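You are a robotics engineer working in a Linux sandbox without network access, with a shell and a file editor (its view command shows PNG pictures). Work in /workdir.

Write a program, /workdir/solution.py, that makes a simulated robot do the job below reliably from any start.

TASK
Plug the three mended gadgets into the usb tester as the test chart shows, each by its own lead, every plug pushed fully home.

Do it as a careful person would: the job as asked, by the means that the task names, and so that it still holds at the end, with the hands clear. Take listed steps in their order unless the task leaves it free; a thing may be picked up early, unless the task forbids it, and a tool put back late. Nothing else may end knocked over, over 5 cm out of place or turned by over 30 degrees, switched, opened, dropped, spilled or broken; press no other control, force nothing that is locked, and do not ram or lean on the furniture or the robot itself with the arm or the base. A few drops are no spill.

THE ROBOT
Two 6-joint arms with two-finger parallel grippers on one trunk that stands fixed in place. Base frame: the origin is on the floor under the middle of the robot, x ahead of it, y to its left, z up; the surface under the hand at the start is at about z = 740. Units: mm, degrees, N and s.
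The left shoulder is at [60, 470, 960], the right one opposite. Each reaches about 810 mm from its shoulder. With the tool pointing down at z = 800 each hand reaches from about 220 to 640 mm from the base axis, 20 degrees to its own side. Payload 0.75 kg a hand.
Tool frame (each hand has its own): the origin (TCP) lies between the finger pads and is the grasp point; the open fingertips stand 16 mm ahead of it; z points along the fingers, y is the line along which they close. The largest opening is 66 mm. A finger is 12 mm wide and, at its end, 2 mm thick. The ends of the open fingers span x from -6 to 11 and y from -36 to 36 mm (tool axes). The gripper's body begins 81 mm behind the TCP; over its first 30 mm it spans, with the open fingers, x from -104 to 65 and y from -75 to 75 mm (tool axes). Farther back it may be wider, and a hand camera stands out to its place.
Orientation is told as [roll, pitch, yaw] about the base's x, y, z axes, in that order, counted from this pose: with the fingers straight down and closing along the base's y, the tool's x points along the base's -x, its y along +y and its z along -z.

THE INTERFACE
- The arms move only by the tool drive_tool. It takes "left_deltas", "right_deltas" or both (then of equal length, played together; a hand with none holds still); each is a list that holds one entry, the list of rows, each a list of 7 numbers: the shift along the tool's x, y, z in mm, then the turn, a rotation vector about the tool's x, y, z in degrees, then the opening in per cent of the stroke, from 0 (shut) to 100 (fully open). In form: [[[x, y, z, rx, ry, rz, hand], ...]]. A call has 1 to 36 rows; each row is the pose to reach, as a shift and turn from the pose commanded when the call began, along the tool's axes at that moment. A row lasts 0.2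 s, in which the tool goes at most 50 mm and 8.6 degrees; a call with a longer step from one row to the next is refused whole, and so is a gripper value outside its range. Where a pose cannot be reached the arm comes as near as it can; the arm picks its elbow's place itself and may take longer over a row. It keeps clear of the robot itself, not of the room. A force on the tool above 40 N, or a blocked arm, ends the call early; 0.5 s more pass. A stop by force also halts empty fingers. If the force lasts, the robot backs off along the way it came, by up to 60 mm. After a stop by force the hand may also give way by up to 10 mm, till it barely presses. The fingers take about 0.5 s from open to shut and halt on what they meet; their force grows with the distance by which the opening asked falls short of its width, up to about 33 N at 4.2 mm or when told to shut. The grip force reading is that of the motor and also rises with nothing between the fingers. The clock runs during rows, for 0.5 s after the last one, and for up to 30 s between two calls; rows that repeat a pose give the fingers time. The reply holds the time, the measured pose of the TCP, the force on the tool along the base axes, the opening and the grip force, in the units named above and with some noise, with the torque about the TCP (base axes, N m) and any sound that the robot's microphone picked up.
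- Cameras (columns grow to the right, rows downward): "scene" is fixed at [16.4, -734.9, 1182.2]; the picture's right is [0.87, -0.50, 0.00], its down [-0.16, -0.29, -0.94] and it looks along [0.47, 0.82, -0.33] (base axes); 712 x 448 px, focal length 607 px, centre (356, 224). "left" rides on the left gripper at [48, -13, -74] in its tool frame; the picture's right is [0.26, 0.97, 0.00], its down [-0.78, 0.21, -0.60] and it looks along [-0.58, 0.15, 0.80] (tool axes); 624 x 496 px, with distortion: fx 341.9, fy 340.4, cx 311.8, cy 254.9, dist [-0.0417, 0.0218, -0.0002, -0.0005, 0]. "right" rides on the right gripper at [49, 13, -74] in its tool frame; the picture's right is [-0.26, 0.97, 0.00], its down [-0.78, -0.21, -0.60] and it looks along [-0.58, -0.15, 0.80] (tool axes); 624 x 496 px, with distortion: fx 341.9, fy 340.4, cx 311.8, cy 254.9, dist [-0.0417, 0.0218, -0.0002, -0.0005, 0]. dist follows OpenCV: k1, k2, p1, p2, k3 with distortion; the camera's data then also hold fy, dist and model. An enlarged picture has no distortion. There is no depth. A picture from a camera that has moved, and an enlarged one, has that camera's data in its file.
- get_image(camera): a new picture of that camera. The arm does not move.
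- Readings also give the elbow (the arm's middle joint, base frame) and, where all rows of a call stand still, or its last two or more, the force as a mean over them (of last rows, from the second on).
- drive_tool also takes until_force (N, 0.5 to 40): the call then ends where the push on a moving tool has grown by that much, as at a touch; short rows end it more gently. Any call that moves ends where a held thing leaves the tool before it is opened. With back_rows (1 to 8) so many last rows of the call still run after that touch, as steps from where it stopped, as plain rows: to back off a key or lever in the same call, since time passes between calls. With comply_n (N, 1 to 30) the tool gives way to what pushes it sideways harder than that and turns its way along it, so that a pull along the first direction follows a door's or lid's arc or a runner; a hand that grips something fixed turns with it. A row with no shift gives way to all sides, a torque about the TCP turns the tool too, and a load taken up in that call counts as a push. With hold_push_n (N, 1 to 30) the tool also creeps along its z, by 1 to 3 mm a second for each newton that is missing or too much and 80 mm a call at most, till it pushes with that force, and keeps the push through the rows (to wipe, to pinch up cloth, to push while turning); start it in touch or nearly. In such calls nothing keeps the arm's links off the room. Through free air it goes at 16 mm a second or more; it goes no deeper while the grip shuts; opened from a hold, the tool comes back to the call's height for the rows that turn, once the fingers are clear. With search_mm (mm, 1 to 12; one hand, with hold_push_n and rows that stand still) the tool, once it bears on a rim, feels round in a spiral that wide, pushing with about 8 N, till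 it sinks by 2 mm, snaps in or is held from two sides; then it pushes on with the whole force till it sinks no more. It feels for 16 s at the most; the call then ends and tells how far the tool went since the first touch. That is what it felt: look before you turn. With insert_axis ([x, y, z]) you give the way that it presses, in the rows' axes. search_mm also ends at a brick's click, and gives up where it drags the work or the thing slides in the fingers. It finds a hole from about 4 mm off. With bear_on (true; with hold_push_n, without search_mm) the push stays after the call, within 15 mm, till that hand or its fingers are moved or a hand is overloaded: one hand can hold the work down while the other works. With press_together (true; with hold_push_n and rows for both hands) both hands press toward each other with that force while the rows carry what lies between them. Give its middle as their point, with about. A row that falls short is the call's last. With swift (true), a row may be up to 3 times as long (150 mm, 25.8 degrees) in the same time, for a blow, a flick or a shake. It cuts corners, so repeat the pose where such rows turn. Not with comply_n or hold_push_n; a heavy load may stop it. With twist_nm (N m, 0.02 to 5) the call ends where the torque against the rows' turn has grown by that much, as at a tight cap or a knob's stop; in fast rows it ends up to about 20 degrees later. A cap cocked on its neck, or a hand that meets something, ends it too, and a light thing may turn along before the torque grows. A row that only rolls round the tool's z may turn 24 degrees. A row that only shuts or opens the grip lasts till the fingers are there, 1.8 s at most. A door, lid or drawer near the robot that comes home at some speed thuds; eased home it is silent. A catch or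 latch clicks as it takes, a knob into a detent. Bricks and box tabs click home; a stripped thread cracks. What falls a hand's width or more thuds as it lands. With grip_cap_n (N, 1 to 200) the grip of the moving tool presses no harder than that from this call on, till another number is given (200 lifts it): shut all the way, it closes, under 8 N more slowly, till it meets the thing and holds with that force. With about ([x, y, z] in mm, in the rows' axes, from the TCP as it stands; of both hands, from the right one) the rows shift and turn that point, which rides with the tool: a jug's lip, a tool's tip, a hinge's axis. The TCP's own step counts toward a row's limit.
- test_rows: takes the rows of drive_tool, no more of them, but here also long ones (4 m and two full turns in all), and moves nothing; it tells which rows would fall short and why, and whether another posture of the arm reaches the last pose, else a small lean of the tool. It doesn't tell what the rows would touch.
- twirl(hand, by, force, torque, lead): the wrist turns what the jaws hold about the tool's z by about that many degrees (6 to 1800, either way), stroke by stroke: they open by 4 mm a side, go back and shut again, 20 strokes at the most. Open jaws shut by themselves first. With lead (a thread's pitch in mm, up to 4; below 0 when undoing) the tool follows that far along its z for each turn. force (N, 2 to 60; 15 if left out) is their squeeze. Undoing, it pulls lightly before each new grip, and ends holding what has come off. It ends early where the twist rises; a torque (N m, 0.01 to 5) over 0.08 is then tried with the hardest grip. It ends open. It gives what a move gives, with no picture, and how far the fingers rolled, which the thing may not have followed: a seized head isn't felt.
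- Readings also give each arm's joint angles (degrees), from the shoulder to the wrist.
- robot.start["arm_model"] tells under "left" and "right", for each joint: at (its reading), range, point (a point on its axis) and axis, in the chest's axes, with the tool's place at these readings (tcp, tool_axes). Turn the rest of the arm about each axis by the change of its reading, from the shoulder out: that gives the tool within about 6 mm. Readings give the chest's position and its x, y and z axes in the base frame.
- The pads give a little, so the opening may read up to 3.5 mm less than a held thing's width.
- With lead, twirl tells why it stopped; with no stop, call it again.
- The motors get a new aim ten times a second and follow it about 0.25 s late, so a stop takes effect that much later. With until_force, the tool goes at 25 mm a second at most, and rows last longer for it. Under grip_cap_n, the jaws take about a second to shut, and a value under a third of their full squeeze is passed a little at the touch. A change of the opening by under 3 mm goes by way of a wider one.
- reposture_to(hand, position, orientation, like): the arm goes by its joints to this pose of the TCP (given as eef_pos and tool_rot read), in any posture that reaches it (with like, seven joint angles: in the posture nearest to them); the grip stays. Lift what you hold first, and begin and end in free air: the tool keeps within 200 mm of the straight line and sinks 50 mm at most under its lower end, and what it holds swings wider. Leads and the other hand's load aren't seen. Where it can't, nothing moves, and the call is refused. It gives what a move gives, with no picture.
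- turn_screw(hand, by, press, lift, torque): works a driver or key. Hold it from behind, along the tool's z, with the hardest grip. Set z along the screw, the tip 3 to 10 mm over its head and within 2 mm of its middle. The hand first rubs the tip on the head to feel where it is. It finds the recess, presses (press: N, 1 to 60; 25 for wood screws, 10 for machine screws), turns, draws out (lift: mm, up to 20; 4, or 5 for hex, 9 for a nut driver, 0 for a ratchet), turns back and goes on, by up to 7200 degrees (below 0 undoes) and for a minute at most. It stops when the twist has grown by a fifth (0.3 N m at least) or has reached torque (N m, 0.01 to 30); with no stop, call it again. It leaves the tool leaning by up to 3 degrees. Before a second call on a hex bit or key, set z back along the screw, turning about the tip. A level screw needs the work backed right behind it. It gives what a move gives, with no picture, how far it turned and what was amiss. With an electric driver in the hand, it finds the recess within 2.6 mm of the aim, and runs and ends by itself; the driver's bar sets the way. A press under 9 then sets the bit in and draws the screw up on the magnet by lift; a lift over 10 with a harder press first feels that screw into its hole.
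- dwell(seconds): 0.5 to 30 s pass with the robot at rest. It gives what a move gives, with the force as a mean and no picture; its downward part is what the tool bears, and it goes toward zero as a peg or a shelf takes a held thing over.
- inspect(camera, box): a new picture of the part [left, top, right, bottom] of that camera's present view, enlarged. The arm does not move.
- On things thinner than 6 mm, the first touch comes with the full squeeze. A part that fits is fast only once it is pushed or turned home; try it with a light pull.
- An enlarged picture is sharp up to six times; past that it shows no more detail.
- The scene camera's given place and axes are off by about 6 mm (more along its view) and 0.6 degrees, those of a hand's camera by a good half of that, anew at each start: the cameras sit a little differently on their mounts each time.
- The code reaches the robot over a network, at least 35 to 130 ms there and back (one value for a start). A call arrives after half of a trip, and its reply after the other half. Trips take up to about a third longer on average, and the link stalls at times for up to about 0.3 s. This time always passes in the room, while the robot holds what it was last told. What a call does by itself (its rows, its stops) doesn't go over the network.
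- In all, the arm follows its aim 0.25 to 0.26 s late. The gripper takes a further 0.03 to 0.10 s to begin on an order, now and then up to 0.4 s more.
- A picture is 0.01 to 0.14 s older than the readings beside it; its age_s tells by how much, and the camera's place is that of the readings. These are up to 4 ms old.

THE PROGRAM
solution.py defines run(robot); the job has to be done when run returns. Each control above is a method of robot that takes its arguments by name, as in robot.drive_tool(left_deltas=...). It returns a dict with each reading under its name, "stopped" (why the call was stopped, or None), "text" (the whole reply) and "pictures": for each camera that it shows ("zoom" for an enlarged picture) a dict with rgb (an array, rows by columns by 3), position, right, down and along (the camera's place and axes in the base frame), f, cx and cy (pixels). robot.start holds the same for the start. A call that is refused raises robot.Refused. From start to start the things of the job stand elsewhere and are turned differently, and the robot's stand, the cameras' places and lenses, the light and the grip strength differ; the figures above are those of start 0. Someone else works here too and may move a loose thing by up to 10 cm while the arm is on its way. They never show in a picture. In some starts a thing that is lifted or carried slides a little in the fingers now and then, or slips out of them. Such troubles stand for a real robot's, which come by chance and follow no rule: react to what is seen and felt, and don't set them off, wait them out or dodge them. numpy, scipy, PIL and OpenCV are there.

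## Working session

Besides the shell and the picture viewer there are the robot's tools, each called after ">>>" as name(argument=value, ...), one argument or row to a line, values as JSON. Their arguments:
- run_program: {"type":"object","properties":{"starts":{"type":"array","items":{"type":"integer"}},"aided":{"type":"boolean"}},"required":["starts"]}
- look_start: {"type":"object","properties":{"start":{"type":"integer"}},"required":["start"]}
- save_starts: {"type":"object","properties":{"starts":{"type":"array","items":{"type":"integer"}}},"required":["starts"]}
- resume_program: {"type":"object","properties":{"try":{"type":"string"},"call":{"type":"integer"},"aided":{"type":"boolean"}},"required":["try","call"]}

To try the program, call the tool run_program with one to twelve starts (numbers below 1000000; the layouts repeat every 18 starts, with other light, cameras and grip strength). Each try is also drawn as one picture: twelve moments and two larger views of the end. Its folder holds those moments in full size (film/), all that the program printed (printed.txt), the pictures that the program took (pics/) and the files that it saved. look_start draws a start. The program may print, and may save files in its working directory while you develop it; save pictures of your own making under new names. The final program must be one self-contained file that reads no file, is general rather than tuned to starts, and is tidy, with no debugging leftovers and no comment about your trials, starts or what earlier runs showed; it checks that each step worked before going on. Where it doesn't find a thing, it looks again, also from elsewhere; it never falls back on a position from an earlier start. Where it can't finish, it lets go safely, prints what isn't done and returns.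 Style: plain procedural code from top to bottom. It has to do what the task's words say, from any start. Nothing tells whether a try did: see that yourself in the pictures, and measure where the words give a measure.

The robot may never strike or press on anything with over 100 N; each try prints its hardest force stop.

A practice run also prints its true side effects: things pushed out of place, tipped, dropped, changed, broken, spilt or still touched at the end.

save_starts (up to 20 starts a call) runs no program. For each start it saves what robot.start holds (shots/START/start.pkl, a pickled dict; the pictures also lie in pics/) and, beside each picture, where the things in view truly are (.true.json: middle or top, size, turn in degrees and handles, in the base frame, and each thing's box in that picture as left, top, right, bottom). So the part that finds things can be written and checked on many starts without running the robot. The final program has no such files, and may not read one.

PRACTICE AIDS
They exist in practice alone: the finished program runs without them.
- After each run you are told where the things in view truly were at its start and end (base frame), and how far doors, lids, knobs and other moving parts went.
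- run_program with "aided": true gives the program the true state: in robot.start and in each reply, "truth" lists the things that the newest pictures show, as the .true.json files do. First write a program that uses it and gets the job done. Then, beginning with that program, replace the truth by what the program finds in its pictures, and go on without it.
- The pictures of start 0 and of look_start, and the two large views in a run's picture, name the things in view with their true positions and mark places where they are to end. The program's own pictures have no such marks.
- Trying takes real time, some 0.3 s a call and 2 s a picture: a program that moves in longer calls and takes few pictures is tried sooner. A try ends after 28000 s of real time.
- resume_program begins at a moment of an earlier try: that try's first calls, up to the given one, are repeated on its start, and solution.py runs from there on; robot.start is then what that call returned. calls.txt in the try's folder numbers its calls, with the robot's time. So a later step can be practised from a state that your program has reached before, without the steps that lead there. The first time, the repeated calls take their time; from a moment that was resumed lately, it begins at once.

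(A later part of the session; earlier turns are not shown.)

```bash
cd /workdir && cat src/c_arms.py src/d_look.py
```

```text
# ---------------------------------------------------------------- arms

JOINTS, WRIST = [0, 1, 3, 4, 5, 6], 200
# How far a joint stays behind its command: the middle and the half width of its friction.
SAG, FRICTION = np.array([0, -0.5, 0.35, 0, 0, 0]), np.array([0.2, 0.8, 0.5, 0.2, 0.1, 0.25])
ARMS, WORLD = {}, {}


class Trouble(Exception):
    """A step didn't work."""


def forward(hand, angles):
    """The tool's pose at these joint angles, and how it changes with each of them."""
    arm, T, axes = ARMS[hand], np.eye(4), []
    for point, axis, angle in zip(arm['points'], arm['axes'], angles - arm['zero']):
        axes.append((apply(T, point), T[:3, :3] @ axis))
        rotation = Rotation.from_rotvec(axis * angle, degrees=True).as_matrix()
        T = T @ pose(rotation, point - rotation @ point)
    T = T @ arm['tool']
    return T, np.array([np.r_[np.radians(np.cross(axis, T[:3, 3] - point)), axis] for point, axis in axes]).T


def inverse(hand, goal, angles, steps=40, damping=0.02):
    """The joint angles for a pose, from those given on. They come as near as the joints' ranges allow."""
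    weight = np.array([1, 1, 1, 4, 4, 4])
    for _ in range(steps):
        T, slopes = forward(hand, angles)
        slopes = slopes * weight[:, None]
        step = np.linalg.solve(slopes.T @ slopes + damping * np.eye(6), slopes.T @ (difference(goal, T) * weight))
        before, angles = angles, np.clip(angles + step / max(1, abs(step).max() / 20), *ARMS[hand]['range'])
        if abs(angles - before).max() < 0.002:
            break
    return angles


def read_pose(reading, hand):
    return pose(position=reading[hand + '_eef_pos']) @ turn(*reading[hand + '_tool_rot']) @ DOWN


def take_reading(reading):
    for hand, arm in ARMS.items():
        arm['angles'] = inverse(hand, read_pose(reading, hand), np.array(reading[hand + '_joint angles'])[JOINTS])
        arm['gap'] = reading[hand + '_finger_gap']


def set_up_arms(start):
    chest = pose(np.array(start['chest axes']).T, start['chest position'])
    for hand in HANDS:
        model = start['arm_model'][hand]
        tool = pose(Rotation.from_matrix(np.array(model['tool_axes']).T).as_matrix(), model['tcp'])
        mount = inv(read_pose(start, hand)) @ make_view(start['pictures'][hand])['camera']
        ARMS[hand] = {'points': apply(chest, model['point'])[JOINTS], 'zero': np.array(model['at'])[JOINTS],
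                      'axes': unit(np.array(model['axis'])[JOINTS] @ chest[:3, :3].T), 'tool': chest @ tool,
                      'range': np.array(model['range'])[JOINTS].T, 'command': read_pose(start, hand), 'opening': 66,
                      'offset': np.zeros(6), 'seen': False, 'mount': mount, 'given mount': mount, 'mount share': 0}
    take_reading(start)


def where(hand):
    """The tool's pose in the board frame: the readings, corrected by what the hand's camera last saw."""
    return inv(WORLD['board']) @ forward(hand, ARMS[hand]['angles'] + ARMS[hand]['offset'])[0]


def angles_for(hand, goal, near):
    """What the joints have to read for the tool to be at this pose in the board frame."""
    arm = ARMS[hand]
    return inverse(hand, WORLD['board'] @ goal, near + arm['offset']) - arm['offset']


def wrist_distance(hand, goal):
    return norm(apply(WORLD['board'] @ goal, [0, 0, -WRIST]) - ARMS[hand]['points'][1])


def drive(robot, hand, commands, opening=None, speed=35, rest=0):
    """Commands the tool through these poses (base frame) in straight lines. Gives the last reading."""
    arm, path = ARMS[hand], [ARMS[hand]['command']]
    arm['opening'] = arm['opening'] if opening is None else opening
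    for goal in commands:
        begin = path[-1]
        way = untwist(inv(begin) @ goal)
        count = int(max(norm(way[:3]) / speed, norm(way[3:]) / min(8, speed / 3))) + 1
        path += [begin @ twist(way * (k + 1) / count) for k in range(count)]
    path = path[1:] + [path[-1]] * rest
    for first in range(0, len(path), 36):
        part = path[first:first + 36]
        rows = [untwist(inv(arm['command']) @ T).tolist() + [min(100.0, arm['opening'] / 0.66)] for T in part]
        reading = robot.drive_tool(**{hand + '_deltas': [rows]})
        take_reading(reading)
        WORLD['sounds'] += str(reading.get('heard', ''))
        arm['command'] = read_pose(reading, hand) if reading['stopped'] else part[-1]
        if reading['stopped']:
            raise Trouble(f"the {hand} arm was {reading['stopped']}")
    return reading


def move(robot, hand, goals, opening=None, speed=35, rest=0):
    """Moves the tool through these poses (board frame), commanding each joint beyond its goal by its friction."""
    arm, commands = ARMS[hand], []
    angles = arm['angles']
    for goal in goals:
        before, angles = angles, angles_for(hand, goal, angles)
        ahead = SAG + FRICTION * np.clip((angles - before) / 0.2, -1, 1)
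        commands += [forward(hand, before + ahead)[0], forward(hand, angles + ahead)[0]]
    reading = drive(robot, hand, commands, opening, speed, rest)
    miss = difference(where(hand), goals[-1])
    if norm(miss[:3]) > 15 or norm(miss[3:]) > 5:
        note('MISS', hand, miss)  #DEV
        arm['command'] = forward(hand, arm['angles'] + ahead)[0]
    return reading


def approach(robot, hand, goal, run_up, bias, speed):
    """Moves to a pose from run_up away, aiming off by a bias. Coming the same way, the joints stick the same way."""
    aim = goal.copy()
    aim[:3, :3], aim[:3, 3] = twist(bias)[:3, :3] @ goal[:3, :3], goal[:3, 3] + bias[:3]
    return move(robot, hand, [shift(*run_up) @ aim, aim], speed=speed, rest=3)


def grip(robot, hand, opening):
    return drive(robot, hand, [], opening, rest=4)


def relax(robot, hand):
    """Takes the load off an arm that presses on something."""
    drive(robot, hand, [forward(hand, ARMS[hand]['angles'] + SAG)[0]], speed=6, rest=1)


# ---------------------------------------------------------------- finding the board

def on_plane(view, camera, pixels, height):
    """Where these pixels' rays meet a level plane, for a camera with this pose."""
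    directions = rays(view, pixels) @ camera[:3, :3].T
    return camera[:3, 3] + directions * (height - camera[2, 3]) / np.minimum(directions[:, 2:], -1e-3)


def match_colours(view, X, spread, pivot):
    """Moves the board (its pose in the camera's frame) in the pivot's axes till its parts lie on their colours."""
    size, camera = np.array(view['free'].shape[::-1]), inv(X)
    pixels = RANDOM.uniform(-80, size + 80, (4000, 2))
    directions = rays(view, pixels) @ camera[:3, :3].T
    distance, hit = cast(WORK, camera[:3, 3], directions)
    solid = np.isfinite(distance)
    points, material = on_plane(view, camera, pixels, -12), np.where(solid, WORK['material'][hit], OTHER)
    points[solid] = camera[:3, 3] + directions[solid] * distance[solid, None]
    near = solid | ((abs(points[:, 0] + 55) < 175) & (abs(points[:, 1]) < 340))
    points, material = apply(inv(pivot) @ X, points[near]), material[near]
    weight = (np.bincount(material, minlength=7)[material] + 30.0) ** -0.5
    maps = view['materials'] - 0.4
    maps[..., OTHER] = 2 * view['materials'][..., OTHER] - 0.4
    maps = np.pad(cv2.GaussianBlur(maps * view['free'][..., None], (0, 0), 4), ((1, 1), (1, 1), (0, 0)))

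    def score(offsets):
        spots = np.clip(np.rint(project(view, apply(pivot, moved(offsets, points)))).astype(int) + 1, 0, size + 1)
        return maps[spots[..., 1], spots[..., 0], material] @ weight / weight.sum() \
            - 0.002 * ((offsets / spread) ** 2).sum(1)

    return pivot @ twist(search(score, np.array(spread, float), 200, 9)) @ inv(pivot) @ X


def board_from_afar(view):
    """The board's pose in the base frame, with nothing known of it before; or None."""
    pixels = np.argwhere(view['materials'][..., BOARD] > 0.7)[:, ::-1]
    points = on_plane(view, view['camera'], pixels, TABLE_Z + 12)
    points = points[(abs(points[:, 0] - 450) < 350) & (abs(points[:, 1]) < 600)]
    if len(points) < 500:
        return None
    guess, best = inv(view['camera']) @ pose(position=np.median(points, 0) + [60, 0, 0]), {'count': -1}
    for attempt in range(4):
        X = match_colours(view, guess, [50, 70, 3, 0.3, 0.3, 4 + 4 * attempt], guess)
        X = match_colours(view, X, [15, 15, 3, 0.3, 0.3, 2], X)
        found = fit(view, WORK, X, [10, 10, 5, 0.6, 0.6, 1.5], reaches=(16, 8, 4), spacing=5)
        best = max(best, found, key=lambda f: f['count'])
        if best['share'] > 0.3:
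            break
    view['fit'] = best
    T = view['camera'] @ best['pose']
    return pose(position=[*T[:2, 3], TABLE_Z + 12]) @ turn(yaw=heading(T)) if best['share'] > 0.15 else None


def hand_view(hand, picture):
    arm, view = ARMS[hand], make_view(picture)
    view['free'] = finger_mask(view, arm['mount'], arm['gap'], 8 if arm['mount share'] else 25)
    arm['angles'] = inverse(hand, view['camera'] @ inv(arm['given mount']), arm['angles'])
    return view


def locate_hand(hand, view, doubt=1):
    """Fits the board to a hand camera's view and corrects that arm's readings by it. Tells whether it fitted."""
    arm = ARMS[hand]
    guess, wrist = inv(where(hand) @ arm['mount']), inv(arm['mount']) @ shift(z=-WRIST)
    spread, best = np.array([2, 2, 2, 0.8, 0.8, 0.8]), {'count': -1, 'share': 0}
    if arm['seen']:
        best = fit(view, WORK, guess, spread * 1.5, wrist, (32, 12, 4))
    for attempt in range(5):
        if best['share'] > 0.42 and (attempt > 1 or arm['seen']):
            break
        X = guess if attempt % 2 else match_colours(view, guess, spread * [6, 6, 4, 3, 3, 3] * doubt, wrist)
        best = max(best, fit(view, WORK, X, spread * 3, wrist, (60, 24, 8, 4)), key=lambda f: f['count'])
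    view['fit'] = best
    if best['share'] < 0.28:
        return False
    view['board'] = best['pose']
    true = WORLD['board'] @ inv(best['pose']) @ inv(arm['mount'])
    arm['offset'] = inverse(hand, true, arm['angles'] + arm['offset'], steps=4, damping=1) - arm['angles']
    arm['seen'] = True
    return True


def take_picture(robot, camera):
    return robot.get_image(camera=camera)['pictures'][camera]


def find_board(picture):
    """Finds the board in a picture taken from afar. Tells whether it lies elsewhere than known so far."""
    found = board_from_afar(make_view(picture))
    if found is None or 'board' in WORLD and norm(difference(found, WORLD['board']) * [1, 1, 1, 5, 5, 5]) < 20:
        return False
    WORLD['board'] = found
    return True


def look(robot, hand):
    """A view from the hand's camera with the board's pose in it."""
    for doubt in (1, 3, 1):
        view = hand_view(hand, take_picture(robot, hand))
        if locate_hand(hand, view, doubt):
            note('  look', hand, round(view['fit']['share'], 2), round(view['fit']['count']), ARMS[hand]['offset'])  #DEV
            return view
        note('  LOOK FAILED', hand, view['fit']['share'])  #DEV
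        if doubt > 1 and not find_board(take_picture(robot, 'scene')):
            break
    raise Trouble(f"the {hand} camera doesn't make out the board")


def look_closely(robot, hand, view, points):
    """An enlarged view of the part of a hand camera's view round these points (board frame)."""
    arm, size = ARMS[hand], np.array(view['free'].shape[::-1])
    pixels = project(view, apply(view['board'], points))
    half = size / 2 * np.clip(((np.ptp(pixels, axis=0) + 40) / size).max(), 1 / 3, 1)
    middle = np.clip((pixels.min(0) + pixels.max(0)) / 2, half, size - half)
    box = np.r_[middle - half, middle + half].astype(int).tolist()
    close = make_view(robot.inspect(camera=hand, box=box)['pictures']['zoom'])
    before = where(hand)
    arm['angles'] = inverse(hand, close['camera'] @ inv(arm['given mount']), arm['angles'])
    close['board'] = inv(where(hand) @ inv(before) @ inv(view['board']))
    return close


def calibrate_mount(hand, view):
    """Finds where the camera sits on the hand from the open fingertips, if they stand out clearly."""
    arm, whole = ARMS[hand], dict(view, free=np.ones_like(view['free']))
    found = max((fit(whole, finger_model(hand, arm['gap']), inv(arm['given mount']), [3, 3, 3, 0.02, 0.02, 0.02],
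                     reaches=(40, 12, 4), spacing=3) for _ in range(3)), key=lambda f: f['count'])
    view['fingers'] = found
    if found['share'] > max(0.55, arm['mount share']):
        arm['mount'], arm['mount share'] = inv(found['pose']), found['share']
        view['free'] = finger_mask(view, arm['mount'], arm['gap'], 8)
        locate_hand(hand, view)


# ---------------------------------------------------------------- finding the plugs

def colour_map(view, colour):
    """How well each pixel fits a lead's colour; 0 on the fingers and on the devices."""
    clear = view['free'].copy()
    for low, high, material in zip(WORK['low'], WORK['high'], WORK['material']):
        corners = apply(view['board'], [np.where(k, high + 1.5, low - 1.5) for k in np.ndindex(2, 2, 2)])
        if material not in (BOARD, WOOD) and corners[:, 2].min() > 5:
            cv2.fillConvexPoly(clear, cv2.convexHull(np.rint(project(view, corners)).astype(np.int32)), 0)
    return view['materials'][..., COLOURS[colour]] * clear


def shape_scores(view, colours, kind, poses):
    """For plugs with these poses (board frame): how well the colour fills body and lead and ends beside them."""
    width, height, tip = PLUGS[kind][:3]
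    y, z = width / 2, height / 2 - 1
    body = [(a, b, c) for a in (-12, -4, 4, 12) for b in (1.5 - y, 0, y - 1.5) for c in (-z, z)]
    lead = [(a, 0, -1) for a in (-17, -21, -25, -29, -33)]
    side = [(-19, 6.5), (-10, y + 1.7), (-3, y + 1.7), (3, y + 1.7), (10, y + 1.7), (16.5, y - 0.5), (tip + 18, 2)]
    beside = [(a, s * b, c) for c in (-z, z) for s in (-1, 1) for a, b in side]
    points = np.array(body + lead + beside) @ poses[:, :3, :3].transpose(0, 2, 1) + poses[:, None, :3, 3]
    inside, behind, outside = np.split(sample(colours, project(view, apply(view['board'], points))),
                                       [len(body), len(body) + len(lead)], axis=1)
    outside = outside.reshape(len(poses), 2, 2, len(side)).min(1).mean(2).max(1)
    return 0.75 * inside.mean(1) + 0.25 * behind.mean(1) - 0.75 * outside


def best_plug(view, colour, colours, kind, poses):
    """Of plugs with these poses the one that the view shows best, fitted to its edges: a score and the pose."""
    scores = shape_scores(view, colours, kind, poses)
    if scores.max() < 0.3:
        return 0, None
    found = fit(view, plug_model(kind, COLOURS[colour]), view['board'] @ poses[scores.argmax()], [3, 2, 0.3, 0.7, 0.7, 6],
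                reaches=(14, 4), spacing=3)
    P = inv(view['board']) @ found['pose']
    return (shape_scores(view, colours, kind, P[None])[0] + found['share']) / 2, P


def lying(kind, x, y, yaw):
    return shift(x, y, PLUGS[kind][1] / 2) @ turn(yaw=yaw)


def around(P, distances, angles):
    return np.array([P @ shift(x, y) for x in distances for y in distances])[:, None] @ [turn(yaw=a) for a in angles]


def plugs_in_view(view, colour, kinds):
    """The plugs of this colour that lie in the view: for each a score, its kind and its pose, the best first."""
    colours = colour_map(view, colour)
    x, y = np.mgrid[-175:52, -280:281]
    ground = apply(view['board'], np.dstack([x, y, np.full(x.shape, 5.5)]))
    mask = (sample(colours, project(view, ground)) > 0.45) & (ground[..., 2] > 20) & (norm(ground, axis=2) < 420)
    mask = cv2.morphologyEx(mask.astype(np.uint8), cv2.MORPH_CLOSE, np.ones((3, 3)))
    wide = cv2.morphologyEx(mask, cv2.MORPH_OPEN, cv2.getStructuringElement(cv2.MORPH_ELLIPSE, (33, 33)))
    mask[(cv2.dilate(wide, np.ones((7, 7))) > 0) | (x < -168) | (abs(y) > 277)] = 0
    thickness = cv2.GaussianBlur(cv2.distanceTransform(np.pad(mask, 1), cv2.DIST_L2, 5)[1:-1, 1:-1], (0, 0), 1.5)
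    found = []
    for _ in range(10):
        spot = np.unravel_index(thickness.argmax(), thickness.shape)
        if thickness[spot] < 3:
            break
        thickness[np.hypot(x - x[spot], y - y[spot]) < 16] = 0
        for kind in kinds:
            poses = around(lying(kind, x[spot], y[spot], 0), range(-6, 7, 3), range(0, 360, 10)).reshape(-1, 4, 4)
            score, P = best_plug(view, colour, colours, kind, poses)
            if score > 0.45:
                found.append((score, kind, P))
    found.sort(key=lambda plug: -plug[0])
    return [plug for k, plug in enumerate(found) if all(norm(plug[2][:2, 3] - P[:2, 3]) > 16 for _, _, P in found[:k])]


def held_plug(view, close, hand, colour, kind, held):
    """The pose of the plug between the fingers in the tool frame, from its last known one; None if it isn't there."""
    camera, wide = inv(ARMS[hand]['mount']), [4, 0.8, 4, 0.5, 8, 0.7]
    whole, model = dict(view, free=np.ones_like(view['free'])), plug_model(kind, OTHER)
    rough = fit(whole, plug_model(kind, COLOURS[colour]), camera @ held, wide, reaches=(40, 12, 4), spacing=3)['pose']
    tries = [(camera @ held, [1.5, 0.6, 1.5, 0.5, 3, 0.7], 30), (camera @ held, wide, 70), (rough, [2, 0.6, 2, 0.5, 4, 0.7], 40)]
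    found = max((fit(close, model, X, spread, reaches=(reach, 14, 5), spacing=5) for X, spread, reach in tries),
                key=lambda f: f['count'])
    close['held'] = found
    return inv(camera) @ found['pose'] if found['share'] > 0.17 else None


def socket_in_view(close, socket):
    """The pose of an empty socket's mouth (board frame), or None. Its device has some play between the cleats."""
    mouth, hole = seat(socket) @ shift(HALF_BODY), {'edges': hole_edges(SOCKETS[socket][2])}
    found = max((fit(close, hole, close['board'] @ mouth, [1.2, 1.2, 0.2, 0.1, 0.1, 0.1], reaches=(reach, 12, 4), spacing=3)
                 for reach in (20, 40)), key=lambda f: f['count'])
    close['hole'] = found
    return shift(*(inv(close['board']) @ found['pose'])[:3, 3]) if found['share'] > 0.6 else None


def plug_in_socket(view, colour, socket):
    """The pose of a plug of this colour that sticks in the socket, however deep; or None."""
    kind, colours = SOCKETS[socket][2], view['materials'][..., COLOURS[colour]] * view['free']
    poses = np.array([seat(socket) @ shift(HALF_BODY, y) @ turn(0, pitch, yaw) @ shift(x - HALF_BODY)
                      for x in range(2 - PLUGS[kind][2], 3) for y in (-1, 0, 1) for pitch in (0, -6)
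                      for yaw in range(-8, 9, 4)])
    score, P = best_plug(view, colour, colours, kind, poses)
    note('  in socket', socket, float(score), P is not None and untwist(inv(seat(socket)) @ P))  #DEV
    return P if score > 0.45 else None
```

```bash
cd /workdir && cat src/e_plan.py src/f_job.py
```

```text
# ---------------------------------------------------------------- choosing a grasp

def grasp_on(kind, pitch, backward=False):
    """The tool's pose in the plug's frame: fingers on the body's sides, leaning back, their ends just off the board."""
    cos, sin = np.cos(np.radians(pitch)), np.sin(np.radians(pitch))
    place = shift(5.5 - 3.3 * cos - 16.4 * sin, 0, 1.5 + 16.4 * cos + max(7.1 * sin, -3.3 * sin) - PLUGS[kind][1] / 2)
    return turn(yaw=180 * backward) @ place @ turn(pitch=-pitch) @ DOWN


def seat(socket):
    """The pose of a plug that is fully home."""
    return shift(FRONT - HALF_BODY, SOCKETS[socket][1], SOCKET_Z)


def hand_is_clear(T, gap, room):
    """Whether fingers, gripper body and camera stay off the devices and their cleats at this tool pose."""
    y = gap / 2
    finger = [(x, y + out * k, z) for x, out, z in ((7, 2, 16), (-3, 2, 16), (12, 12, -10), (-8, 12, -10),
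                                                    (18, 20, -35), (-14, 20, -35), (29, 42, -60), (-18, 42, -60))
              for k in (0, 1)]
    body = [(x, y, -81) for x in (-104, -70, -35, 0, 35, 65) for y in (0, 25, 50, 75)] + [(82, 30, -66), (82, 0, -66)]
    points = apply(T, np.vstack([finger + body, np.array(finger + body) * [1, -1, 1]]))[:, None]
    inside = ((points > WORK['low'] - room) & (points < WORK['high'] + room)).all(2)
    return not inside[:, WORK['material'] != BOARD].any()


def strain(hand, T, gap, room=4):
    """How awkward a tool pose is for an arm: 0 if it is easy, infinite if it can't be taken."""
    arm, distance = ARMS[hand], wrist_distance(hand, T)
    if distance > LONGEST_REACH + 8 - 2 * room or not hand_is_clear(T, gap, room):
        return np.inf
    angles = angles_for(hand, T, angles_for(hand, pose(position=T[:3, 3] + [-80, 0, 50]) @ DOWN, arm['zero']))
    miss = difference(forward(hand, angles + arm['offset'])[0], WORLD['board'] @ T)
    if norm(miss) > 1 or (angles < arm['range'][0] + room).any() or (angles > arm['range'][1] - room).any():
        return np.inf
    return max(0, distance - 545) / 10 + max(0, 20 - angles[4]) / 5


def direct_grasp(socket, P):
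    """The hand and the grasp with which a plug that lies at P goes straight into its socket, or None."""
    kind, best = SOCKETS[socket][2], (np.inf, None)
    for hand in HANDS:
        for pitch in (30, 35, 25, 40, 20):
            G = grasp_on(kind, pitch)
            cost = abs(pitch - 30) / 6 + strain(hand, seat(socket) @ G, PLUGS[kind][0])
            if cost < best[0]:
                best = min(best, (cost + strain(hand, P @ G, OPEN) / 2, (hand, G)), key=lambda option: option[0])
    return best[1]


def crowding(view, P):
    """How much of the place that a plug at P and the fingers round it need is seen to be other than bare board."""
    points = apply(view['board'] @ P, [(x, y, -4) for x in range(-10, 31, 4) for y in range(-20, 21, 4)])
    pixels = project(view, points)
    return (sample(view['free'], pixels) * (1 - sample(view['materials'][..., BOARD], pixels)) + 0.1 *
            (1 - sample(view['free'], pixels))).mean()


def relay(view, colour, socket, P):
    """A hand, a grasp and a place to move a plug to, so that it can be plugged in from there; or None."""
    kind = SOCKETS[socket][2]
    others = [T[:3, 3] for name, T in WORLD['plugs'].items() if name != (colour, kind)]
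    far_end = [T[:3, 3] for name, T in WORLD['plugs'].items() if name[0] == colour and name[1] != kind]
    slack = [max(300, norm(apply(P, [-24, 0, 0]) - end)) for end in far_end]
    places = [lying(kind, x, y, yaw) for x in (-140, -115, -90, -65, -40) for y in range(-220, 221, 20)
              for yaw in (-90, -45, 0, 45, 90)]
    places = [Q for Q in places if norm(Q[:2, 3] - P[:2, 3]) > 15 and all(norm(Q[:3, 3] - o) > 45 for o in others)
              and all(norm(apply(Q, [-24, 0, 0]) - end) <= length for end, length in zip(far_end, slack))]
    places.sort(key=lambda Q: norm(Q[:2, 3] - P[:2, 3]) + abs(heading(inv(P) @ Q)) + 500 * crowding(view, Q))
    grasps = [(strain(hand, P @ G, OPEN) + abs(pitch - 25) / 15 + 2 * backward, hand, G)
              for hand in HANDS for backward in (False, True) for pitch in (30, 15, 0, -15)
              for G in [grasp_on(kind, pitch, backward)]]
    grasps = sorted((g for g in grasps if np.isfinite(g[0])), key=lambda g: g[0])
    for spare in (25, 10):
        takers = [hand for hand in HANDS if wrist_distance(hand, seat(socket) @ grasp_on(kind, 40)) < LONGEST_REACH]
        for _, hand, G in grasps:
            for Q in places:
                near = min(wrist_distance(taker, Q @ grasp_on(kind, 30)) for taker in takers) if takers else np.inf
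                if max(near, wrist_distance(hand, Q @ G)) < LONGEST_REACH - spare \
                        and np.isfinite(strain(hand, Q @ G, OPEN)) and direct_grasp(socket, Q):
                    return hand, G, Q
    return None


# ---------------------------------------------------------------- steps of the job

def parking(hand):
    return shift(300, 380 if hand == 'left' else -380, 1000) @ DOWN


def park(robot, hand):
    goal = inv(WORLD['board']) @ parking(hand)
    if norm(where(hand)[:3, 3] - goal[:3, 3]) > 30:
        move(robot, hand, [shift(z=max(0, 130 - where(hand)[2, 3])) @ where(hand), goal], opening=66)


def go_to(robot, hand, goals, **options):
    """Parks the other hand, then takes this one over the things and through these poses."""
    park(robot, HANDS[hand == 'left'])
    rise = shift(z=max(0, 110 - where(hand)[2, 3])) @ where(hand)
    return move(robot, hand, ([rise] if where(hand)[2, 3] < 95 else []) + goals, **options)


def look_down(robot, x, y, height=130):
    """Looks at a place on the board with the nearer hand and notes the loose plugs in the view."""
    goal = shift(x, y, height) @ DOWN
    hand = min(HANDS, key=lambda h: wrist_distance(h, goal))
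    while wrist_distance(hand, goal) > 560:
        toward = apply(inv(WORLD['board']), ARMS[hand]['points'][1]) - goal[:3, 3]
        goal = shift(*10 * unit(toward[:2])) @ goal
    go_to(robot, hand, [goal], opening=66, rest=1)
    view = look(robot, hand)
    if ARMS[hand]['mount share'] < 0.8:
        calibrate_mount(hand, view)
        note('  mount', hand, view['fingers']['share'], ARMS[hand]['mount'][:3, 3] - ARMS[hand]['given mount'][:3, 3])  #DEV
    view['plugs'] = {}
    for colour, sockets in CHART.items():
        seated = [seat(s)[:3, 3] for s in sockets if s in WORLD['done']]
        kinds = [SOCKETS[s][2] for s in sockets if s not in WORLD['done']]
        for score, kind, P in plugs_in_view(view, colour, kinds) if kinds else []:
            note('  saw', colour, kind, float(score), brief(P), check(robot, colour, kind))  #DEV
            if (colour, kind) not in view['plugs'] and not any(hides(view, point, P[:3, 3]) for point in seated):
                view['plugs'][colour, kind] = (score, P)
                if score > 0.62:
                    WORLD['plugs'][colour, kind] = P
    return view


def hides(view, front, back):
    eye = inv(view['board'])[:3, 3]
    return norm(np.cross(unit(back - eye), front - eye)) < 18


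def survey(robot):
    """Finds the board, with the hands' cameras if the scene camera doesn't show it, and the plugs on it."""
    if not find_board(robot.start['pictures']['scene']) \
            and not any(find_board(take_picture(robot, camera)) for camera in ('scene', *HANDS)):
        for hand in HANDS:
            drive(robot, hand, [parking(hand)], rest=2)
        if not any(find_board(take_picture(robot, camera)) for camera in ('scene', *HANDS)):
            raise Trouble("the work board isn't to be seen")
    for hand in HANDS:
        locate_hand(hand, hand_view(hand, take_picture(robot, hand)))
    for y in (150, -150):
        try:
            look_down(robot, -90, y, 150)
        except Trouble as trouble:
            print(trouble)


def find_plug(robot, colour, kind):
    """Looks for a loose plug, first where it was last seen, then all over the board. Gives the view and its pose."""
    spots = [(x, y) for x in (-50, -125, 15) for y in (170, -170, 0)]
    if (colour, kind) in WORLD['plugs']:
        last = WORLD['plugs'][colour, kind][:2, 3]
        spots = [last] + sorted(spots, key=lambda spot: norm(spot - last))
    best = (0, None, None)
    for count, spot in enumerate(spots):
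        view = look_down(robot, *spot)
        if (colour, kind) in view['plugs']:
            best = max(best, (*view['plugs'][colour, kind], view), key=lambda option: option[0])
        if best[0] > 0.62 - 0.03 * count:
            WORLD['plugs'][colour, kind] = best[1]
            return best[2], best[1]
    raise Trouble(f"the {colour} {kind} plug isn't to be seen")


def check_hold(hand, kind):
    if not -2.8 < ARMS[hand]['gap'] - PLUGS[kind][0] < 0.8:
        raise Trouble(f"the {hand} hand doesn't hold the plug")


def see_held(robot, hand, colour, kind, held, also=()):
    """Looks closely at the held plug and at further points. Gives the plug's pose in the tool frame and the view."""
    check_hold(hand, kind)
    view = look(robot, hand)
    close = look_closely(robot, hand, view, [*apply(where(hand) @ held, [(-25, 0, -3), (23, 0, 3)]), *also])
    seen = held_plug(view, close, hand, colour, kind, held)
    note('  held', ARMS[hand]['gap'], round(close['held']['share'], 2), 'slip', brief(inv(held) @ ARMS[hand]['mount'] @ close['held']['pose']))  #DEV
    if seen is None:
        raise Trouble(f"the {colour} {kind} plug doesn't sit right in the fingers")
    return seen, close


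def lower_onto(robot, hand, goal, bias):
    """Lowers the open fingers to a grasp, again and again till they are where they should be. Gives what is left."""
    for _ in range(5):
        approach(robot, hand, goal, (0, 0, 14), bias, 5)
        miss = difference(where(hand), goal)
        note('  down', miss)  #DEV
        if abs(miss[2]) < 1.2 and norm(miss[:2]) < 2.2:
            break
        bias = np.clip(bias - 0.7 * miss, -9, 9)
    return miss


def pick_up(robot, hand, colour, kind, P, G):
    """Grips a plug that lies at P, higher up if the fingers catch a lead beside it. Gives its pose in the tool frame."""
    go_to(robot, hand, [shift(z=90) @ P @ G, shift(z=50) @ P @ G], opening=OPEN)
    move(robot, hand, [shift(z=22) @ P @ G], speed=10, rest=2)
    bias = 0.5 * difference(shift(z=22) @ P @ G, where(hand))
    for higher in (0, 4):
        view = look(robot, hand)
        poses = around(P, range(-6, 7, 2), range(-12, 13, 4)).reshape(-1, 4, 4)
        score, P = best_plug(view, colour, colour_map(view, colour), kind, poses)
        note('  close', float(score), P is not None and brief(P), check(robot, colour, kind), 'bias', bias)  #DEV
        if score < 0.4:
            raise Trouble(f"the {colour} {kind} plug doesn't lie where it was seen")
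        miss = lower_onto(robot, hand, shift(z=higher) @ lying(kind, *P[:2, 3], heading(P)) @ G, bias)
        grip(robot, hand, 0)
        if higher or ARMS[hand]['gap'] < PLUGS[kind][0] + 0.8:
            break
        note('  WIDE', ARMS[hand]['gap'])  #DEV
        grip(robot, hand, OPEN)
        move(robot, hand, [shift(z=22) @ P @ G], speed=10, rest=2)
    held = inv(G) @ shift((G @ inv(where(hand)) @ P)[0, 3], 0, -miss[2] - higher)
    held = see_held(robot, hand, colour, kind, held)[0]
    note('  gripped', brief(G @ held))  #DEV
    return held


def carry(robot, hand, kind, held, goals):
    """Lifts the held plug and takes it over the other leads through these poses of the plug."""
    now = where(hand) @ held
    over = [shift(min(0, -30 - T[0, 3]), 0, CARRY_Z - T[2, 3]) @ T for T in (now @ shift(-8), goals[0])]
    move(robot, hand, [T @ inv(held) for T in over + goals], speed=20)
    check_hold(hand, kind)
    look(robot, hand)


def let_go(robot, hand):
    grip(robot, hand, ARMS[hand]['gap'] + 13)
    move(robot, hand, [where(hand) @ shift(z=-12), shift(-10, 0, 45) @ where(hand)], speed=12)


def put_down(robot, hand, kind, held, Q):
    carry(robot, hand, kind, held, [shift(z=25) @ Q])
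    move(robot, hand, [Q @ inv(held)], speed=5, rest=2)
    let_go(robot, hand)


def force_on(hand, reading):
    """The force on the tool along the board's axes."""
    return np.dot(reading.get(hand + '_mean force', reading[hand + '_contact_force']), WORLD['board'][:3, :3])


def push_home(robot, hand, kind, tip, friction):
    """Pushes step by step till the plug snaps in, slides off or won't go on. Tells whether it snapped."""
    begin, snapped = (where(hand) @ tip)[:3, 3], False
    for _ in range(16):
        check_hold(hand, kind)
        reading = drive(robot, hand, [shift(*2.5 * WORLD['board'][:3, 0]) @ ARMS[hand]['command']], speed=1.3, rest=2)
        at, force, snapped = (where(hand) @ tip)[:3, 3], force_on(hand, reading), 'snap' in str(reading.get('heard'))
        depth, aside = at[0] - FRONT - PLAY, norm(at[1:] - begin[1:])
        note('  push', at, round(friction[0] - force[0], 1), reading.get('heard'), round(norm(force)))  #DEV
        if snapped or friction[0] - force[0] > np.clip(9 + 3 * depth, 9, 20) or norm(force) > HARDEST_PUSH \
                or depth > PLUGS[kind][2] + 6 or aside > 3 + max(depth, 0):
            break
    relax(robot, hand)
    return snapped


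def plug_in(robot, hand, colour, socket, held):
    """Aims the held plug at its socket by the hand's camera, feels for the mouth and pushes the plug home.

    A push makes the tip slide down and toward the other arm, so it's aimed a little above and beside the mouth.
    """
    kind = SOCKETS[socket][2]
    length, side = PLUGS[kind][2], 1 if hand == 'left' else -1
    mouth, to_tip, bias = seat(socket) @ shift(HALF_BODY), shift(HALF_BODY + length), np.zeros(6)
    carry(robot, hand, kind, held, [seat(socket) @ shift(-length - 34)])
    for beside, above in ((0.5, 0.4), (0.8, 0.4), (0.5, 1.1), (0.5, -0.3), (-0.1, 0.4)):
        for _ in range(3):
            before = shift(-15) @ mouth @ inv(held @ to_tip)
            approach(robot, hand, before, (-15, 0, 0), bias, 3)
            miss = difference(where(hand), before)
            bias -= miss
            if norm(miss[1:3]) < 2:
                break
        held, close = see_held(robot, hand, colour, kind, held, apply(mouth, [(0, 0, 4)]))
        seen, tip = socket_in_view(close, socket), held @ to_tip
        mouth = mouth if seen is None else seen
        note('  standoff', socket, 'mouth', mouth[:3, 3] - seat(socket)[:3, 3] - [14, 0, 0], round(close['hole']['share'], 2), 'bias', bias, 'tip', brief(inv(mouth) @ where(hand) @ tip))  #DEV
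        if np.isinf(strain(hand, seat(socket) @ inv(held), PLUGS[kind][0], room=0.5)):
            raise Trouble(f'the {colour} {kind} plug has slid too far in the fingers')
        aim = shift(0, side * beside, above) @ mouth
        for _ in range(6):
            reading = approach(robot, hand, shift(3) @ aim @ inv(tip), (-16, 0, 0), bias, 3)
            check_hold(hand, kind)
            look(robot, hand)
            miss = difference(where(hand) @ tip, aim)
            note('  poke', difference(where(hand) @ tip, mouth), force_on(hand, reading).round())  #DEV
            if miss[0] > 3.5 or abs(miss[1:3]).max() < 0.7:
                break
            bias[1:] -= 0.7 * miss[1:]
        if 'snap' in str(reading.get('heard')) or push_home(robot, hand, kind, tip, force_on(hand, reading)):
            return
    raise Trouble(f"the {colour} {kind} plug doesn't go into its socket")


def check_socket(robot, colour, socket):
    """Looks at a socket, which no longer counts as done if it's empty. Gives the pose of the plug in it, or None."""
    hand, G = direct_grasp(socket, seat(socket))
    above = shift(-40, 0, 45) @ seat(socket) @ G
    if norm(difference(where(hand), above)) < 50:
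        move(robot, hand, [above], opening=OPEN, rest=1)
    else:
        go_to(robot, hand, [shift(z=30) @ above, above], opening=OPEN, rest=1)
    view = look(robot, hand)
    P = plug_in_socket(view, colour, socket)
    if P is None and socket in WORLD['done']:
        close = look_closely(robot, hand, view, apply(seat(socket), [(HALF_BODY, 0, 0)]))
        if socket_in_view(close, socket) is not None:
            WORLD['done'].discard(socket)
    return P


def press_home(robot, socket, P):
    """Grips a plug that sticks in its socket at P and pushes it on. Tells whether it snapped."""
    kind, (hand, G) = SOCKETS[socket][2], direct_grasp(socket, seat(socket))
    upright = shift(*P[:3, 3])
    move(robot, hand, [shift(z=25) @ upright @ G], speed=15)
    lower_onto(robot, hand, upright @ G, np.zeros(6))
    friction = force_on(hand, grip(robot, hand, 0)) - [4, 0, 0]
    return push_home(robot, hand, kind, inv(where(hand)) @ upright @ shift(HALF_BODY + PLUGS[kind][2]), friction)


def free_hands(robot, lay_down=True):
    """Opens a hand that is shut. A plug that it holds is first laid down, well clear of the devices."""
    for hand in HANDS:
        if ARMS[hand]['opening'] == 0:
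            tool = where(hand)
            if lay_down and ARMS[hand]['gap'] > 3 and tool[2, 3] > 28:
                back = shift(min(0, -50 - tool[0, 3])) @ tool
                move(robot, hand, [back, shift(z=21 - tool[2, 3]) @ back], speed=10, rest=2)
            let_go(robot, hand)


def fetch(robot, colour, socket):
    """Takes a loose plug to its socket, by way of a better place on the board if no hand can do it in one go."""
    kind = SOCKETS[socket][2]
    for _ in range(3):
        view, P = find_plug(robot, colour, kind)
        P = lying(kind, *P[:2, 3], heading(P))
        direct = direct_grasp(socket, P)
        if direct:
            hand, G = direct
            note('DIRECT', colour, socket, hand, brief(G @ DOWN)[4], wrist_distance(hand, P @ G), wrist_distance(hand, seat(socket) @ G))  #DEV
            held = pick_up(robot, hand, colour, kind, P, G)
            WORLD['tried'].add(socket)
            return plug_in(robot, hand, colour, socket, held)
        plan = relay(view, colour, socket, P)
        if not plan:
            break
        hand, G, Q = plan
        note('RELAY', colour, socket, hand, brief(G @ DOWN), brief(Q))  #DEV
        put_down(robot, hand, kind, pick_up(robot, hand, colour, kind, P, G), Q)
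        WORLD['plugs'][colour, kind] = Q
    raise Trouble(f'no hand gets the {colour} {kind} plug to its socket')


def connect(robot, colour, socket):
    """Gets a lead's plug home in a socket, beginning anew after each trouble."""
    for _ in range(5):
        snaps = WORLD['sounds'].count('snap')
        try:
            free_hands(robot)
            sticking = check_socket(robot, colour, socket) if socket in WORLD['tried'] else None
            if sticking is None:
                fetch(robot, colour, socket)
            elif not press_home(robot, socket, sticking):
                raise Trouble("the plug doesn't go fully home")
        except Trouble as trouble:
            print(f'{colour} lead to {socket}: {trouble}')
            note('TROUBLE', trouble)  #DEV
        if WORLD['sounds'].count('snap') > snaps:
            WORLD['done'].add(socket)
            WORLD['plugs'][colour, SOCKETS[socket][2]] = seat(socket)
            note('DONE', colour, socket, robot.last['t'])  #DEV
            return free_hands(robot, lay_down=False)


def check_all(robot):
    """Looks at each socket. If more plugs were heard to come loose than are missing, presses them till all is well."""
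    for pressing in (False, True):
        for colour, socket in sorted(ENDS, key=lambda end: -SOCKETS[end[1]][1]):
            loose = len(WORLD['done']) - WORLD['sounds'].count('snap') + WORLD['sounds'].count('pop')
            if socket not in WORLD['done'] or pressing and loose <= 0:
                continue
            try:
                P = check_socket(robot, colour, socket)
                if pressing and P is not None:
                    press_home(robot, socket, P)
            except Trouble as trouble:
                print(f'checking {socket}: {trouble}')
                note('TROUBLE', trouble)  #DEV
            free_hands(robot, lay_down=False)


def connect_all(robot):
    """Connects the leads as the chart shows, checks them and connects again what isn't home."""
    for _ in range(3):
        for colour, socket in ENDS:
            if socket not in WORLD['done']:
                connect(robot, colour, socket)
        free_hands(robot)
        check_all(robot)
        if len(WORLD['done']) == len(ENDS):
            return


def clear_hands(robot):
    free_hands(robot)
    for hand in HANDS:
        park(robot, hand)


def run(robot):
    set_up_arms(robot.start)
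    WORLD.update(plugs={}, tried=set(), done=set(), sounds='')
    try:
        survey(robot)
        connect_all(robot)
    except (Trouble, robot.Refused) as trouble:
        print(trouble)
    for _ in range(3 if 'board' in WORLD else 0):
        try:
            clear_hands(robot)
        except (Trouble, robot.Refused) as trouble:
            print(trouble)
    missing = [f'{colour} lead to {s}' for colour, s in ENDS if s not in WORLD['done']]
    print('Not done: ' + ', '.join(missing) if missing else 'All six plugs are home.')
```

```bash
cd /workdir && cat dev/hook.py dev/faults.py dev/dbg.py; cat dev/v5.py dev/w5.py; cat runs/012_start19/printed.txt | tail -30
```

```text
# ---- development hooks
import pickle, time, copy, traceback
np.set_printoptions(suppress=True, linewidth=220, precision=2)
LOG = []
_f = open('log.txt', 'w')
def note(*a):
    print(f'[{len(LOG)}]', *[round(x, 2) if isinstance(x, float) else x for x in a], file=_f, flush=True)
def state():
    return copy.deepcopy({'arms': ARMS, 'world': {k: v for k, v in WORLD.items()}})
class Proxy:
    def __init__(s, robot): s.robot = robot; s.start = robot.start; s.Refused = robot.Refused; s.truth = robot.start.get('truth'); s.last = robot.start; s.B = None
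    def __getattr__(s, name):
        def call(**kw):
            before = state()
            r = getattr(s.robot, name)(**kw)
            q = dict(r); q['pictures'] = {k: {a: b for a, b in p.items() if a != 'rgb'} for k, p in r.get('pictures', {}).items()}
            LOG.append((name, kw, q, before))
            if r.get('truth'): s.truth = r['truth']
            if 'left_eef_pos' in r: s.last = r
            if r.get('stopped') or r.get('heard', 'snap') != 'snap': note('TEXT', r.get('stopped'), r.get('heard'))
            return r
        return call
def dump(robot):
    pickle.dump({'start': robot.start, 'log': LOG}, open('log.pkl', 'wb'))
def true_thing(robot, name):
    t = [t for t in robot.truth if t['name'] == name]
    return t[0] if t else None
def true_board(robot):
    b = [t for t in robot.start['truth'] if t['name'] == 'brown work board'][0]
    return shift(*b['centre'][:2], 752) @ turn(yaw=b['yaw'] + 90)
def brief(T):
    return np.r_[T[:3, 3], Rotation.from_matrix(T[:3, :3]).as_euler('xyz', degrees=True)]
def status(robot, hand, goal=None, tag=''):
    r = robot.last
    note(tag, 'at', brief(where(hand) @ DOWN), 'miss', difference(where(hand), goal) if goal is not None else '', 'F', r[hand + '_contact_force'], 'gap', r[hand + '_finger_gap'], r[hand + '_finger_force'], 't', r['t'])
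def zoom_at(robot, hand, view, point, z):
    u, v = project(view, np.array(point))
    w, h = 312 / z, 248 / z
    u, v = np.clip(u, w, 624 - w), np.clip(v, h, 496 - h)
    return make_view(robot.inspect(camera=hand, box=[int(u - w), int(v - h), int(u + w), int(v + h)])['pictures']['zoom'])
def check(robot, colour, kind):
    t = true_thing(robot, f'{colour} {kind} plug') if robot.truth else None
    if not t: return ''
    b = true_thing(robot, 'brown work board')
    if b: robot.B = shift(*b['centre'][:2], 752) @ turn(yaw=b['yaw'] + 90)
    return f"truth {apply(inv(robot.B), t['centre']).round(0)} {(t['yaw'] + 90 - heading(robot.B) + 180) % 360 - 180:.0f} tilt {t['tilt']} {t['foot_top_z']}"
def dev_zoom(robot, hand, view, held):
    if ZOOMS: zoom_at(robot, hand, view, apply(inv(ARMS[hand]['mount']) @ held, [0, 0, 0]), 3)
ZOOMS = False
trial = run
def run(robot):
    robot = Proxy(robot); t0 = time.time(); c0 = time.process_time()
    try: trial(robot)
    except Exception: note(traceback.format_exc()); print(traceback.format_exc())
    note('END', robot.last['t'], time.time() - t0, time.process_time() - c0)
    dump(robot)

# ---- development: drops at random moments
_drive = drive
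FAULT = {'left': 4, 'rng': None}
def drive(robot, hand, commands, opening=None, speed=35, rest=0):
    arm = ARMS[hand]
    if FAULT['rng'] is None: FAULT['rng'] = np.random.default_rng(int(abs(robot.start['left_eef_pos'][0] * 10 + robot.start['right_eef_pos'][1] * 1000)))
    rng = FAULT['rng']
    if FAULT['left'] and arm['opening'] == 0 and opening is None and arm['gap'] > 3 and commands and rng.random() < {20: .3, 3: .07, 1.3: .05}.get(speed, 0):
        FAULT['left'] -= 1
        k = rng.integers(1, len(commands)) if len(commands) > 1 else 0
        before = commands[k - 1] if k else arm['command']
        r = _drive(robot, hand, commands[:k] + [before @ twist(untwist(inv(before) @ commands[k]) * rng.random())], None, speed, 1)
        if 'snap' in str(r.get('heard')): return r
        note('FAULT', speed, brief(where(hand) @ DOWN))
        _drive(robot, hand, [], arm['gap'] + 8, rest=6)
        if speed != 1.3: _drive(robot, hand, [], 0, rest=4)
        else:
            _drive(robot, hand, [arm['command'] @ shift(z=-25)], speed=8, rest=1); _drive(robot, hand, [], 0, rest=4)
        raise Trouble('fake slip')
    return _drive(robot, hand, commands, opening, speed, rest)
import sys,pickle,json,time,glob; sys.path.insert(0,'/workdir/dev')
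import core; from core import *
from mont import mont
np.set_printoptions(suppress=True,linewidth=200,precision=2)
def show(v,fits,sc=1,im=None,gamma=.75):
    if im is None: im=cv2.resize((255*(np.clip(v['rgb'],0,255)/255)**gamma).astype(np.uint8)[...,::-1],None,fx=sc,fy=sc,interpolation=cv2.INTER_CUBIC)
    for res in (fits if isinstance(fits,list) else [fits]):
        if 'points' in res:
            for u,h in zip(project(v,apply(res['pose'],res['points'])),res['hits']):
                cv2.circle(im,tuple(np.rint(((u+.5)*sc-.5)*16).astype(int)),14,(0,255,0) if h>.3 else (0,0,255),-1,cv2.LINE_AA,4)
    return im
def truth_board(T):
    b=[t for t in T if t['name']=='brown work board'][0]
    return shift(*b['centre'][:2],752)@turn(yaw=b['yaw']+90)
from PIL import Image
def load(run):
    run='/workdir/runs/'+run if not run.startswith('/') else run
    D=pickle.load(open(run+'/log.pkl','rb'))
    files=sorted(f for f in glob.glob(run+'/pics/*.png') if not f.split('/')[-1].startswith('000'))
    k=0
    for name,kw,r,st in D['log']:
        for cam,p in r['pictures'].items():
            assert files[k].endswith(cam+'.png'),(files[k],cam); p['file']=files[k]; k+=1
    return D['start'],D['log']
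def view_of(p):
    return make_view(dict(p,rgb=np.array(Image.open(p['file']).convert('RGB'))))
def restore(st):
    import copy
    ARMS.clear(); ARMS.update(copy.deepcopy(st['arms'])); WORLD.clear(); WORLD.update(copy.deepcopy(st['world']))
def plot(series,size=(420,300),title=''):
    im=np.full((size[1],size[0],3),255,np.uint8); A=np.vstack(series); lo,hi=A.min(0),A.max(0); hi=hi+1e-6
    px=lambda P: np.rint(np.c_[30+(P[:,0]-lo[0])/(hi[0]-lo[0])*(size[0]-40),size[1]-20-(P[:,1]-lo[1])/(hi[1]-lo[1])*(size[1]-35)]).astype(int)
    z=px(np.zeros((1,2)))[0]; cv2.line(im,(0,z[1]),(size[0],z[1]),(200,)*3); cv2.line(im,(z[0],0),(z[0],size[1]),(200,)*3)
    for k,S in enumerate(series):
        c=[(255,0,0),(0,140,0),(0,0,255),(0,150,200),(200,0,200),(0,0,0)][k%6]; P=px(np.array(S)); cv2.polylines(im,[P.astype(np.int32)],False,c,1,cv2.LINE_AA)
        for p in P: cv2.circle(im,tuple(map(int,p)),2,c,-1)
    cv2.putText(im,f'{title} x {lo[0]:.2f}..{hi[0]:.2f} y {lo[1]:.2f}..{hi[1]:.2f}',(5,12),0,.42,(0,0,0)); return im
def grid(ims,cols): return np.vstack([np.hstack(ims[i:i+cols]) for i in range(0,len(ims),cols)])
from dbg import *
def view_at(log,n):
    name,kw,r,s=log[n-1]; hand=kw['camera']; restore(log[n][3])
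    v=view_of(r['pictures'][hand]); v['free']=finger_mask(v,ARMS[hand]['mount'],ARMS[hand]['gap'],6); v['board']=inv(where(hand)@ARMS[hand]['mount'])
    return v,hand
if __name__=='__main__':
  ims=[]
  for a in sys.argv[2:]:
    run,n=a.split(':'); st,log=load(run); v,hand=view_at(log,int(n)); c=sys.argv[1]
    im=show(v,[]); cm=cv2.cvtColor((colour_map(v,c)*255).astype(np.uint8),cv2.COLOR_GRAY2BGR)
    for s,k,P in plugs_in_view(v,c,['usb','round' if c=='black' else 'small']):
        print(a,k,round(s,2),P[:2,3],round(heading(P)))
        for u in visible_outlines(v,plug_model(k,0),v['board']@P,3)[1]: cv2.circle(cm,tuple(np.rint(u).astype(int)),0,(0,255,0) if s>.62 else (0,0,255))
    ims+=[im[::-1,::-1],cm[::-1,::-1]]
  cv2.imwrite('v/a.png',mont(ims,2))
from dbg import *
run=sys.argv[1]; st,log=load(run); ims=[]
for n in map(int,sys.argv[2:]):
    n-=1; restore(log[n][3]); hand=log[n][1]['camera']; p=log[n][2]['pictures'][hand]
    v=hand_view(hand,dict(p,rgb=np.array(Image.open(p['file']).convert('RGB')))); ok=locate_hand(hand,v); f=v['fit']
    print(n+1,hand,ok,round(f['share'],2),round(f['count']),f['doubt'],(inv(f['pose'])@inv(ARMS[hand]['mount']))[:3,3])
    ims.append(show(v,f)[::-1,::-1])
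cv2.imwrite('v/a.png',mont(ims,3))
black lead to port B: fake slip
orange lead to battery: fake slip
white lead to night light: fake slip
white lead to port A: the white usb plug doesn't lie where it was seen
white lead to port A: the white usb plug doesn't lie where it was seen
white lead to port A: the white usb plug doesn't lie where it was seen
white lead to port A: the white usb plug doesn't lie where it was seen
white lead to port A: the white usb plug doesn't lie where it was seen
checking night light: the left camera doesn't make out the board
checking port B: the left camera doesn't make out the board
white lead to port A: the white usb plug doesn't lie where it was seen
white lead to port A: the white usb plug doesn't lie where it was seen
white lead to port A: the white usb plug doesn't lie where it was seen
white lead to port A: the white usb plug doesn't lie where it was seen
white lead to port A: the white usb plug doesn't lie where it was seen
checking night light: the left camera doesn't make out the board
checking port B: the left camera doesn't make out the board
white lead to port A: the white usb plug doesn't lie where it was seen
white lead to port A: the white usb plug doesn't lie where it was seen
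white lead to port A: the white usb plug doesn't lie where it was seen
white lead to port A: the white usb plug doesn't lie where it was seen
white lead to port A: the white usb plug doesn't lie where it was seen
checking night light: the left camera doesn't make out the board
checking port B: the left camera doesn't make out the board
Not done: white lead to port A
```

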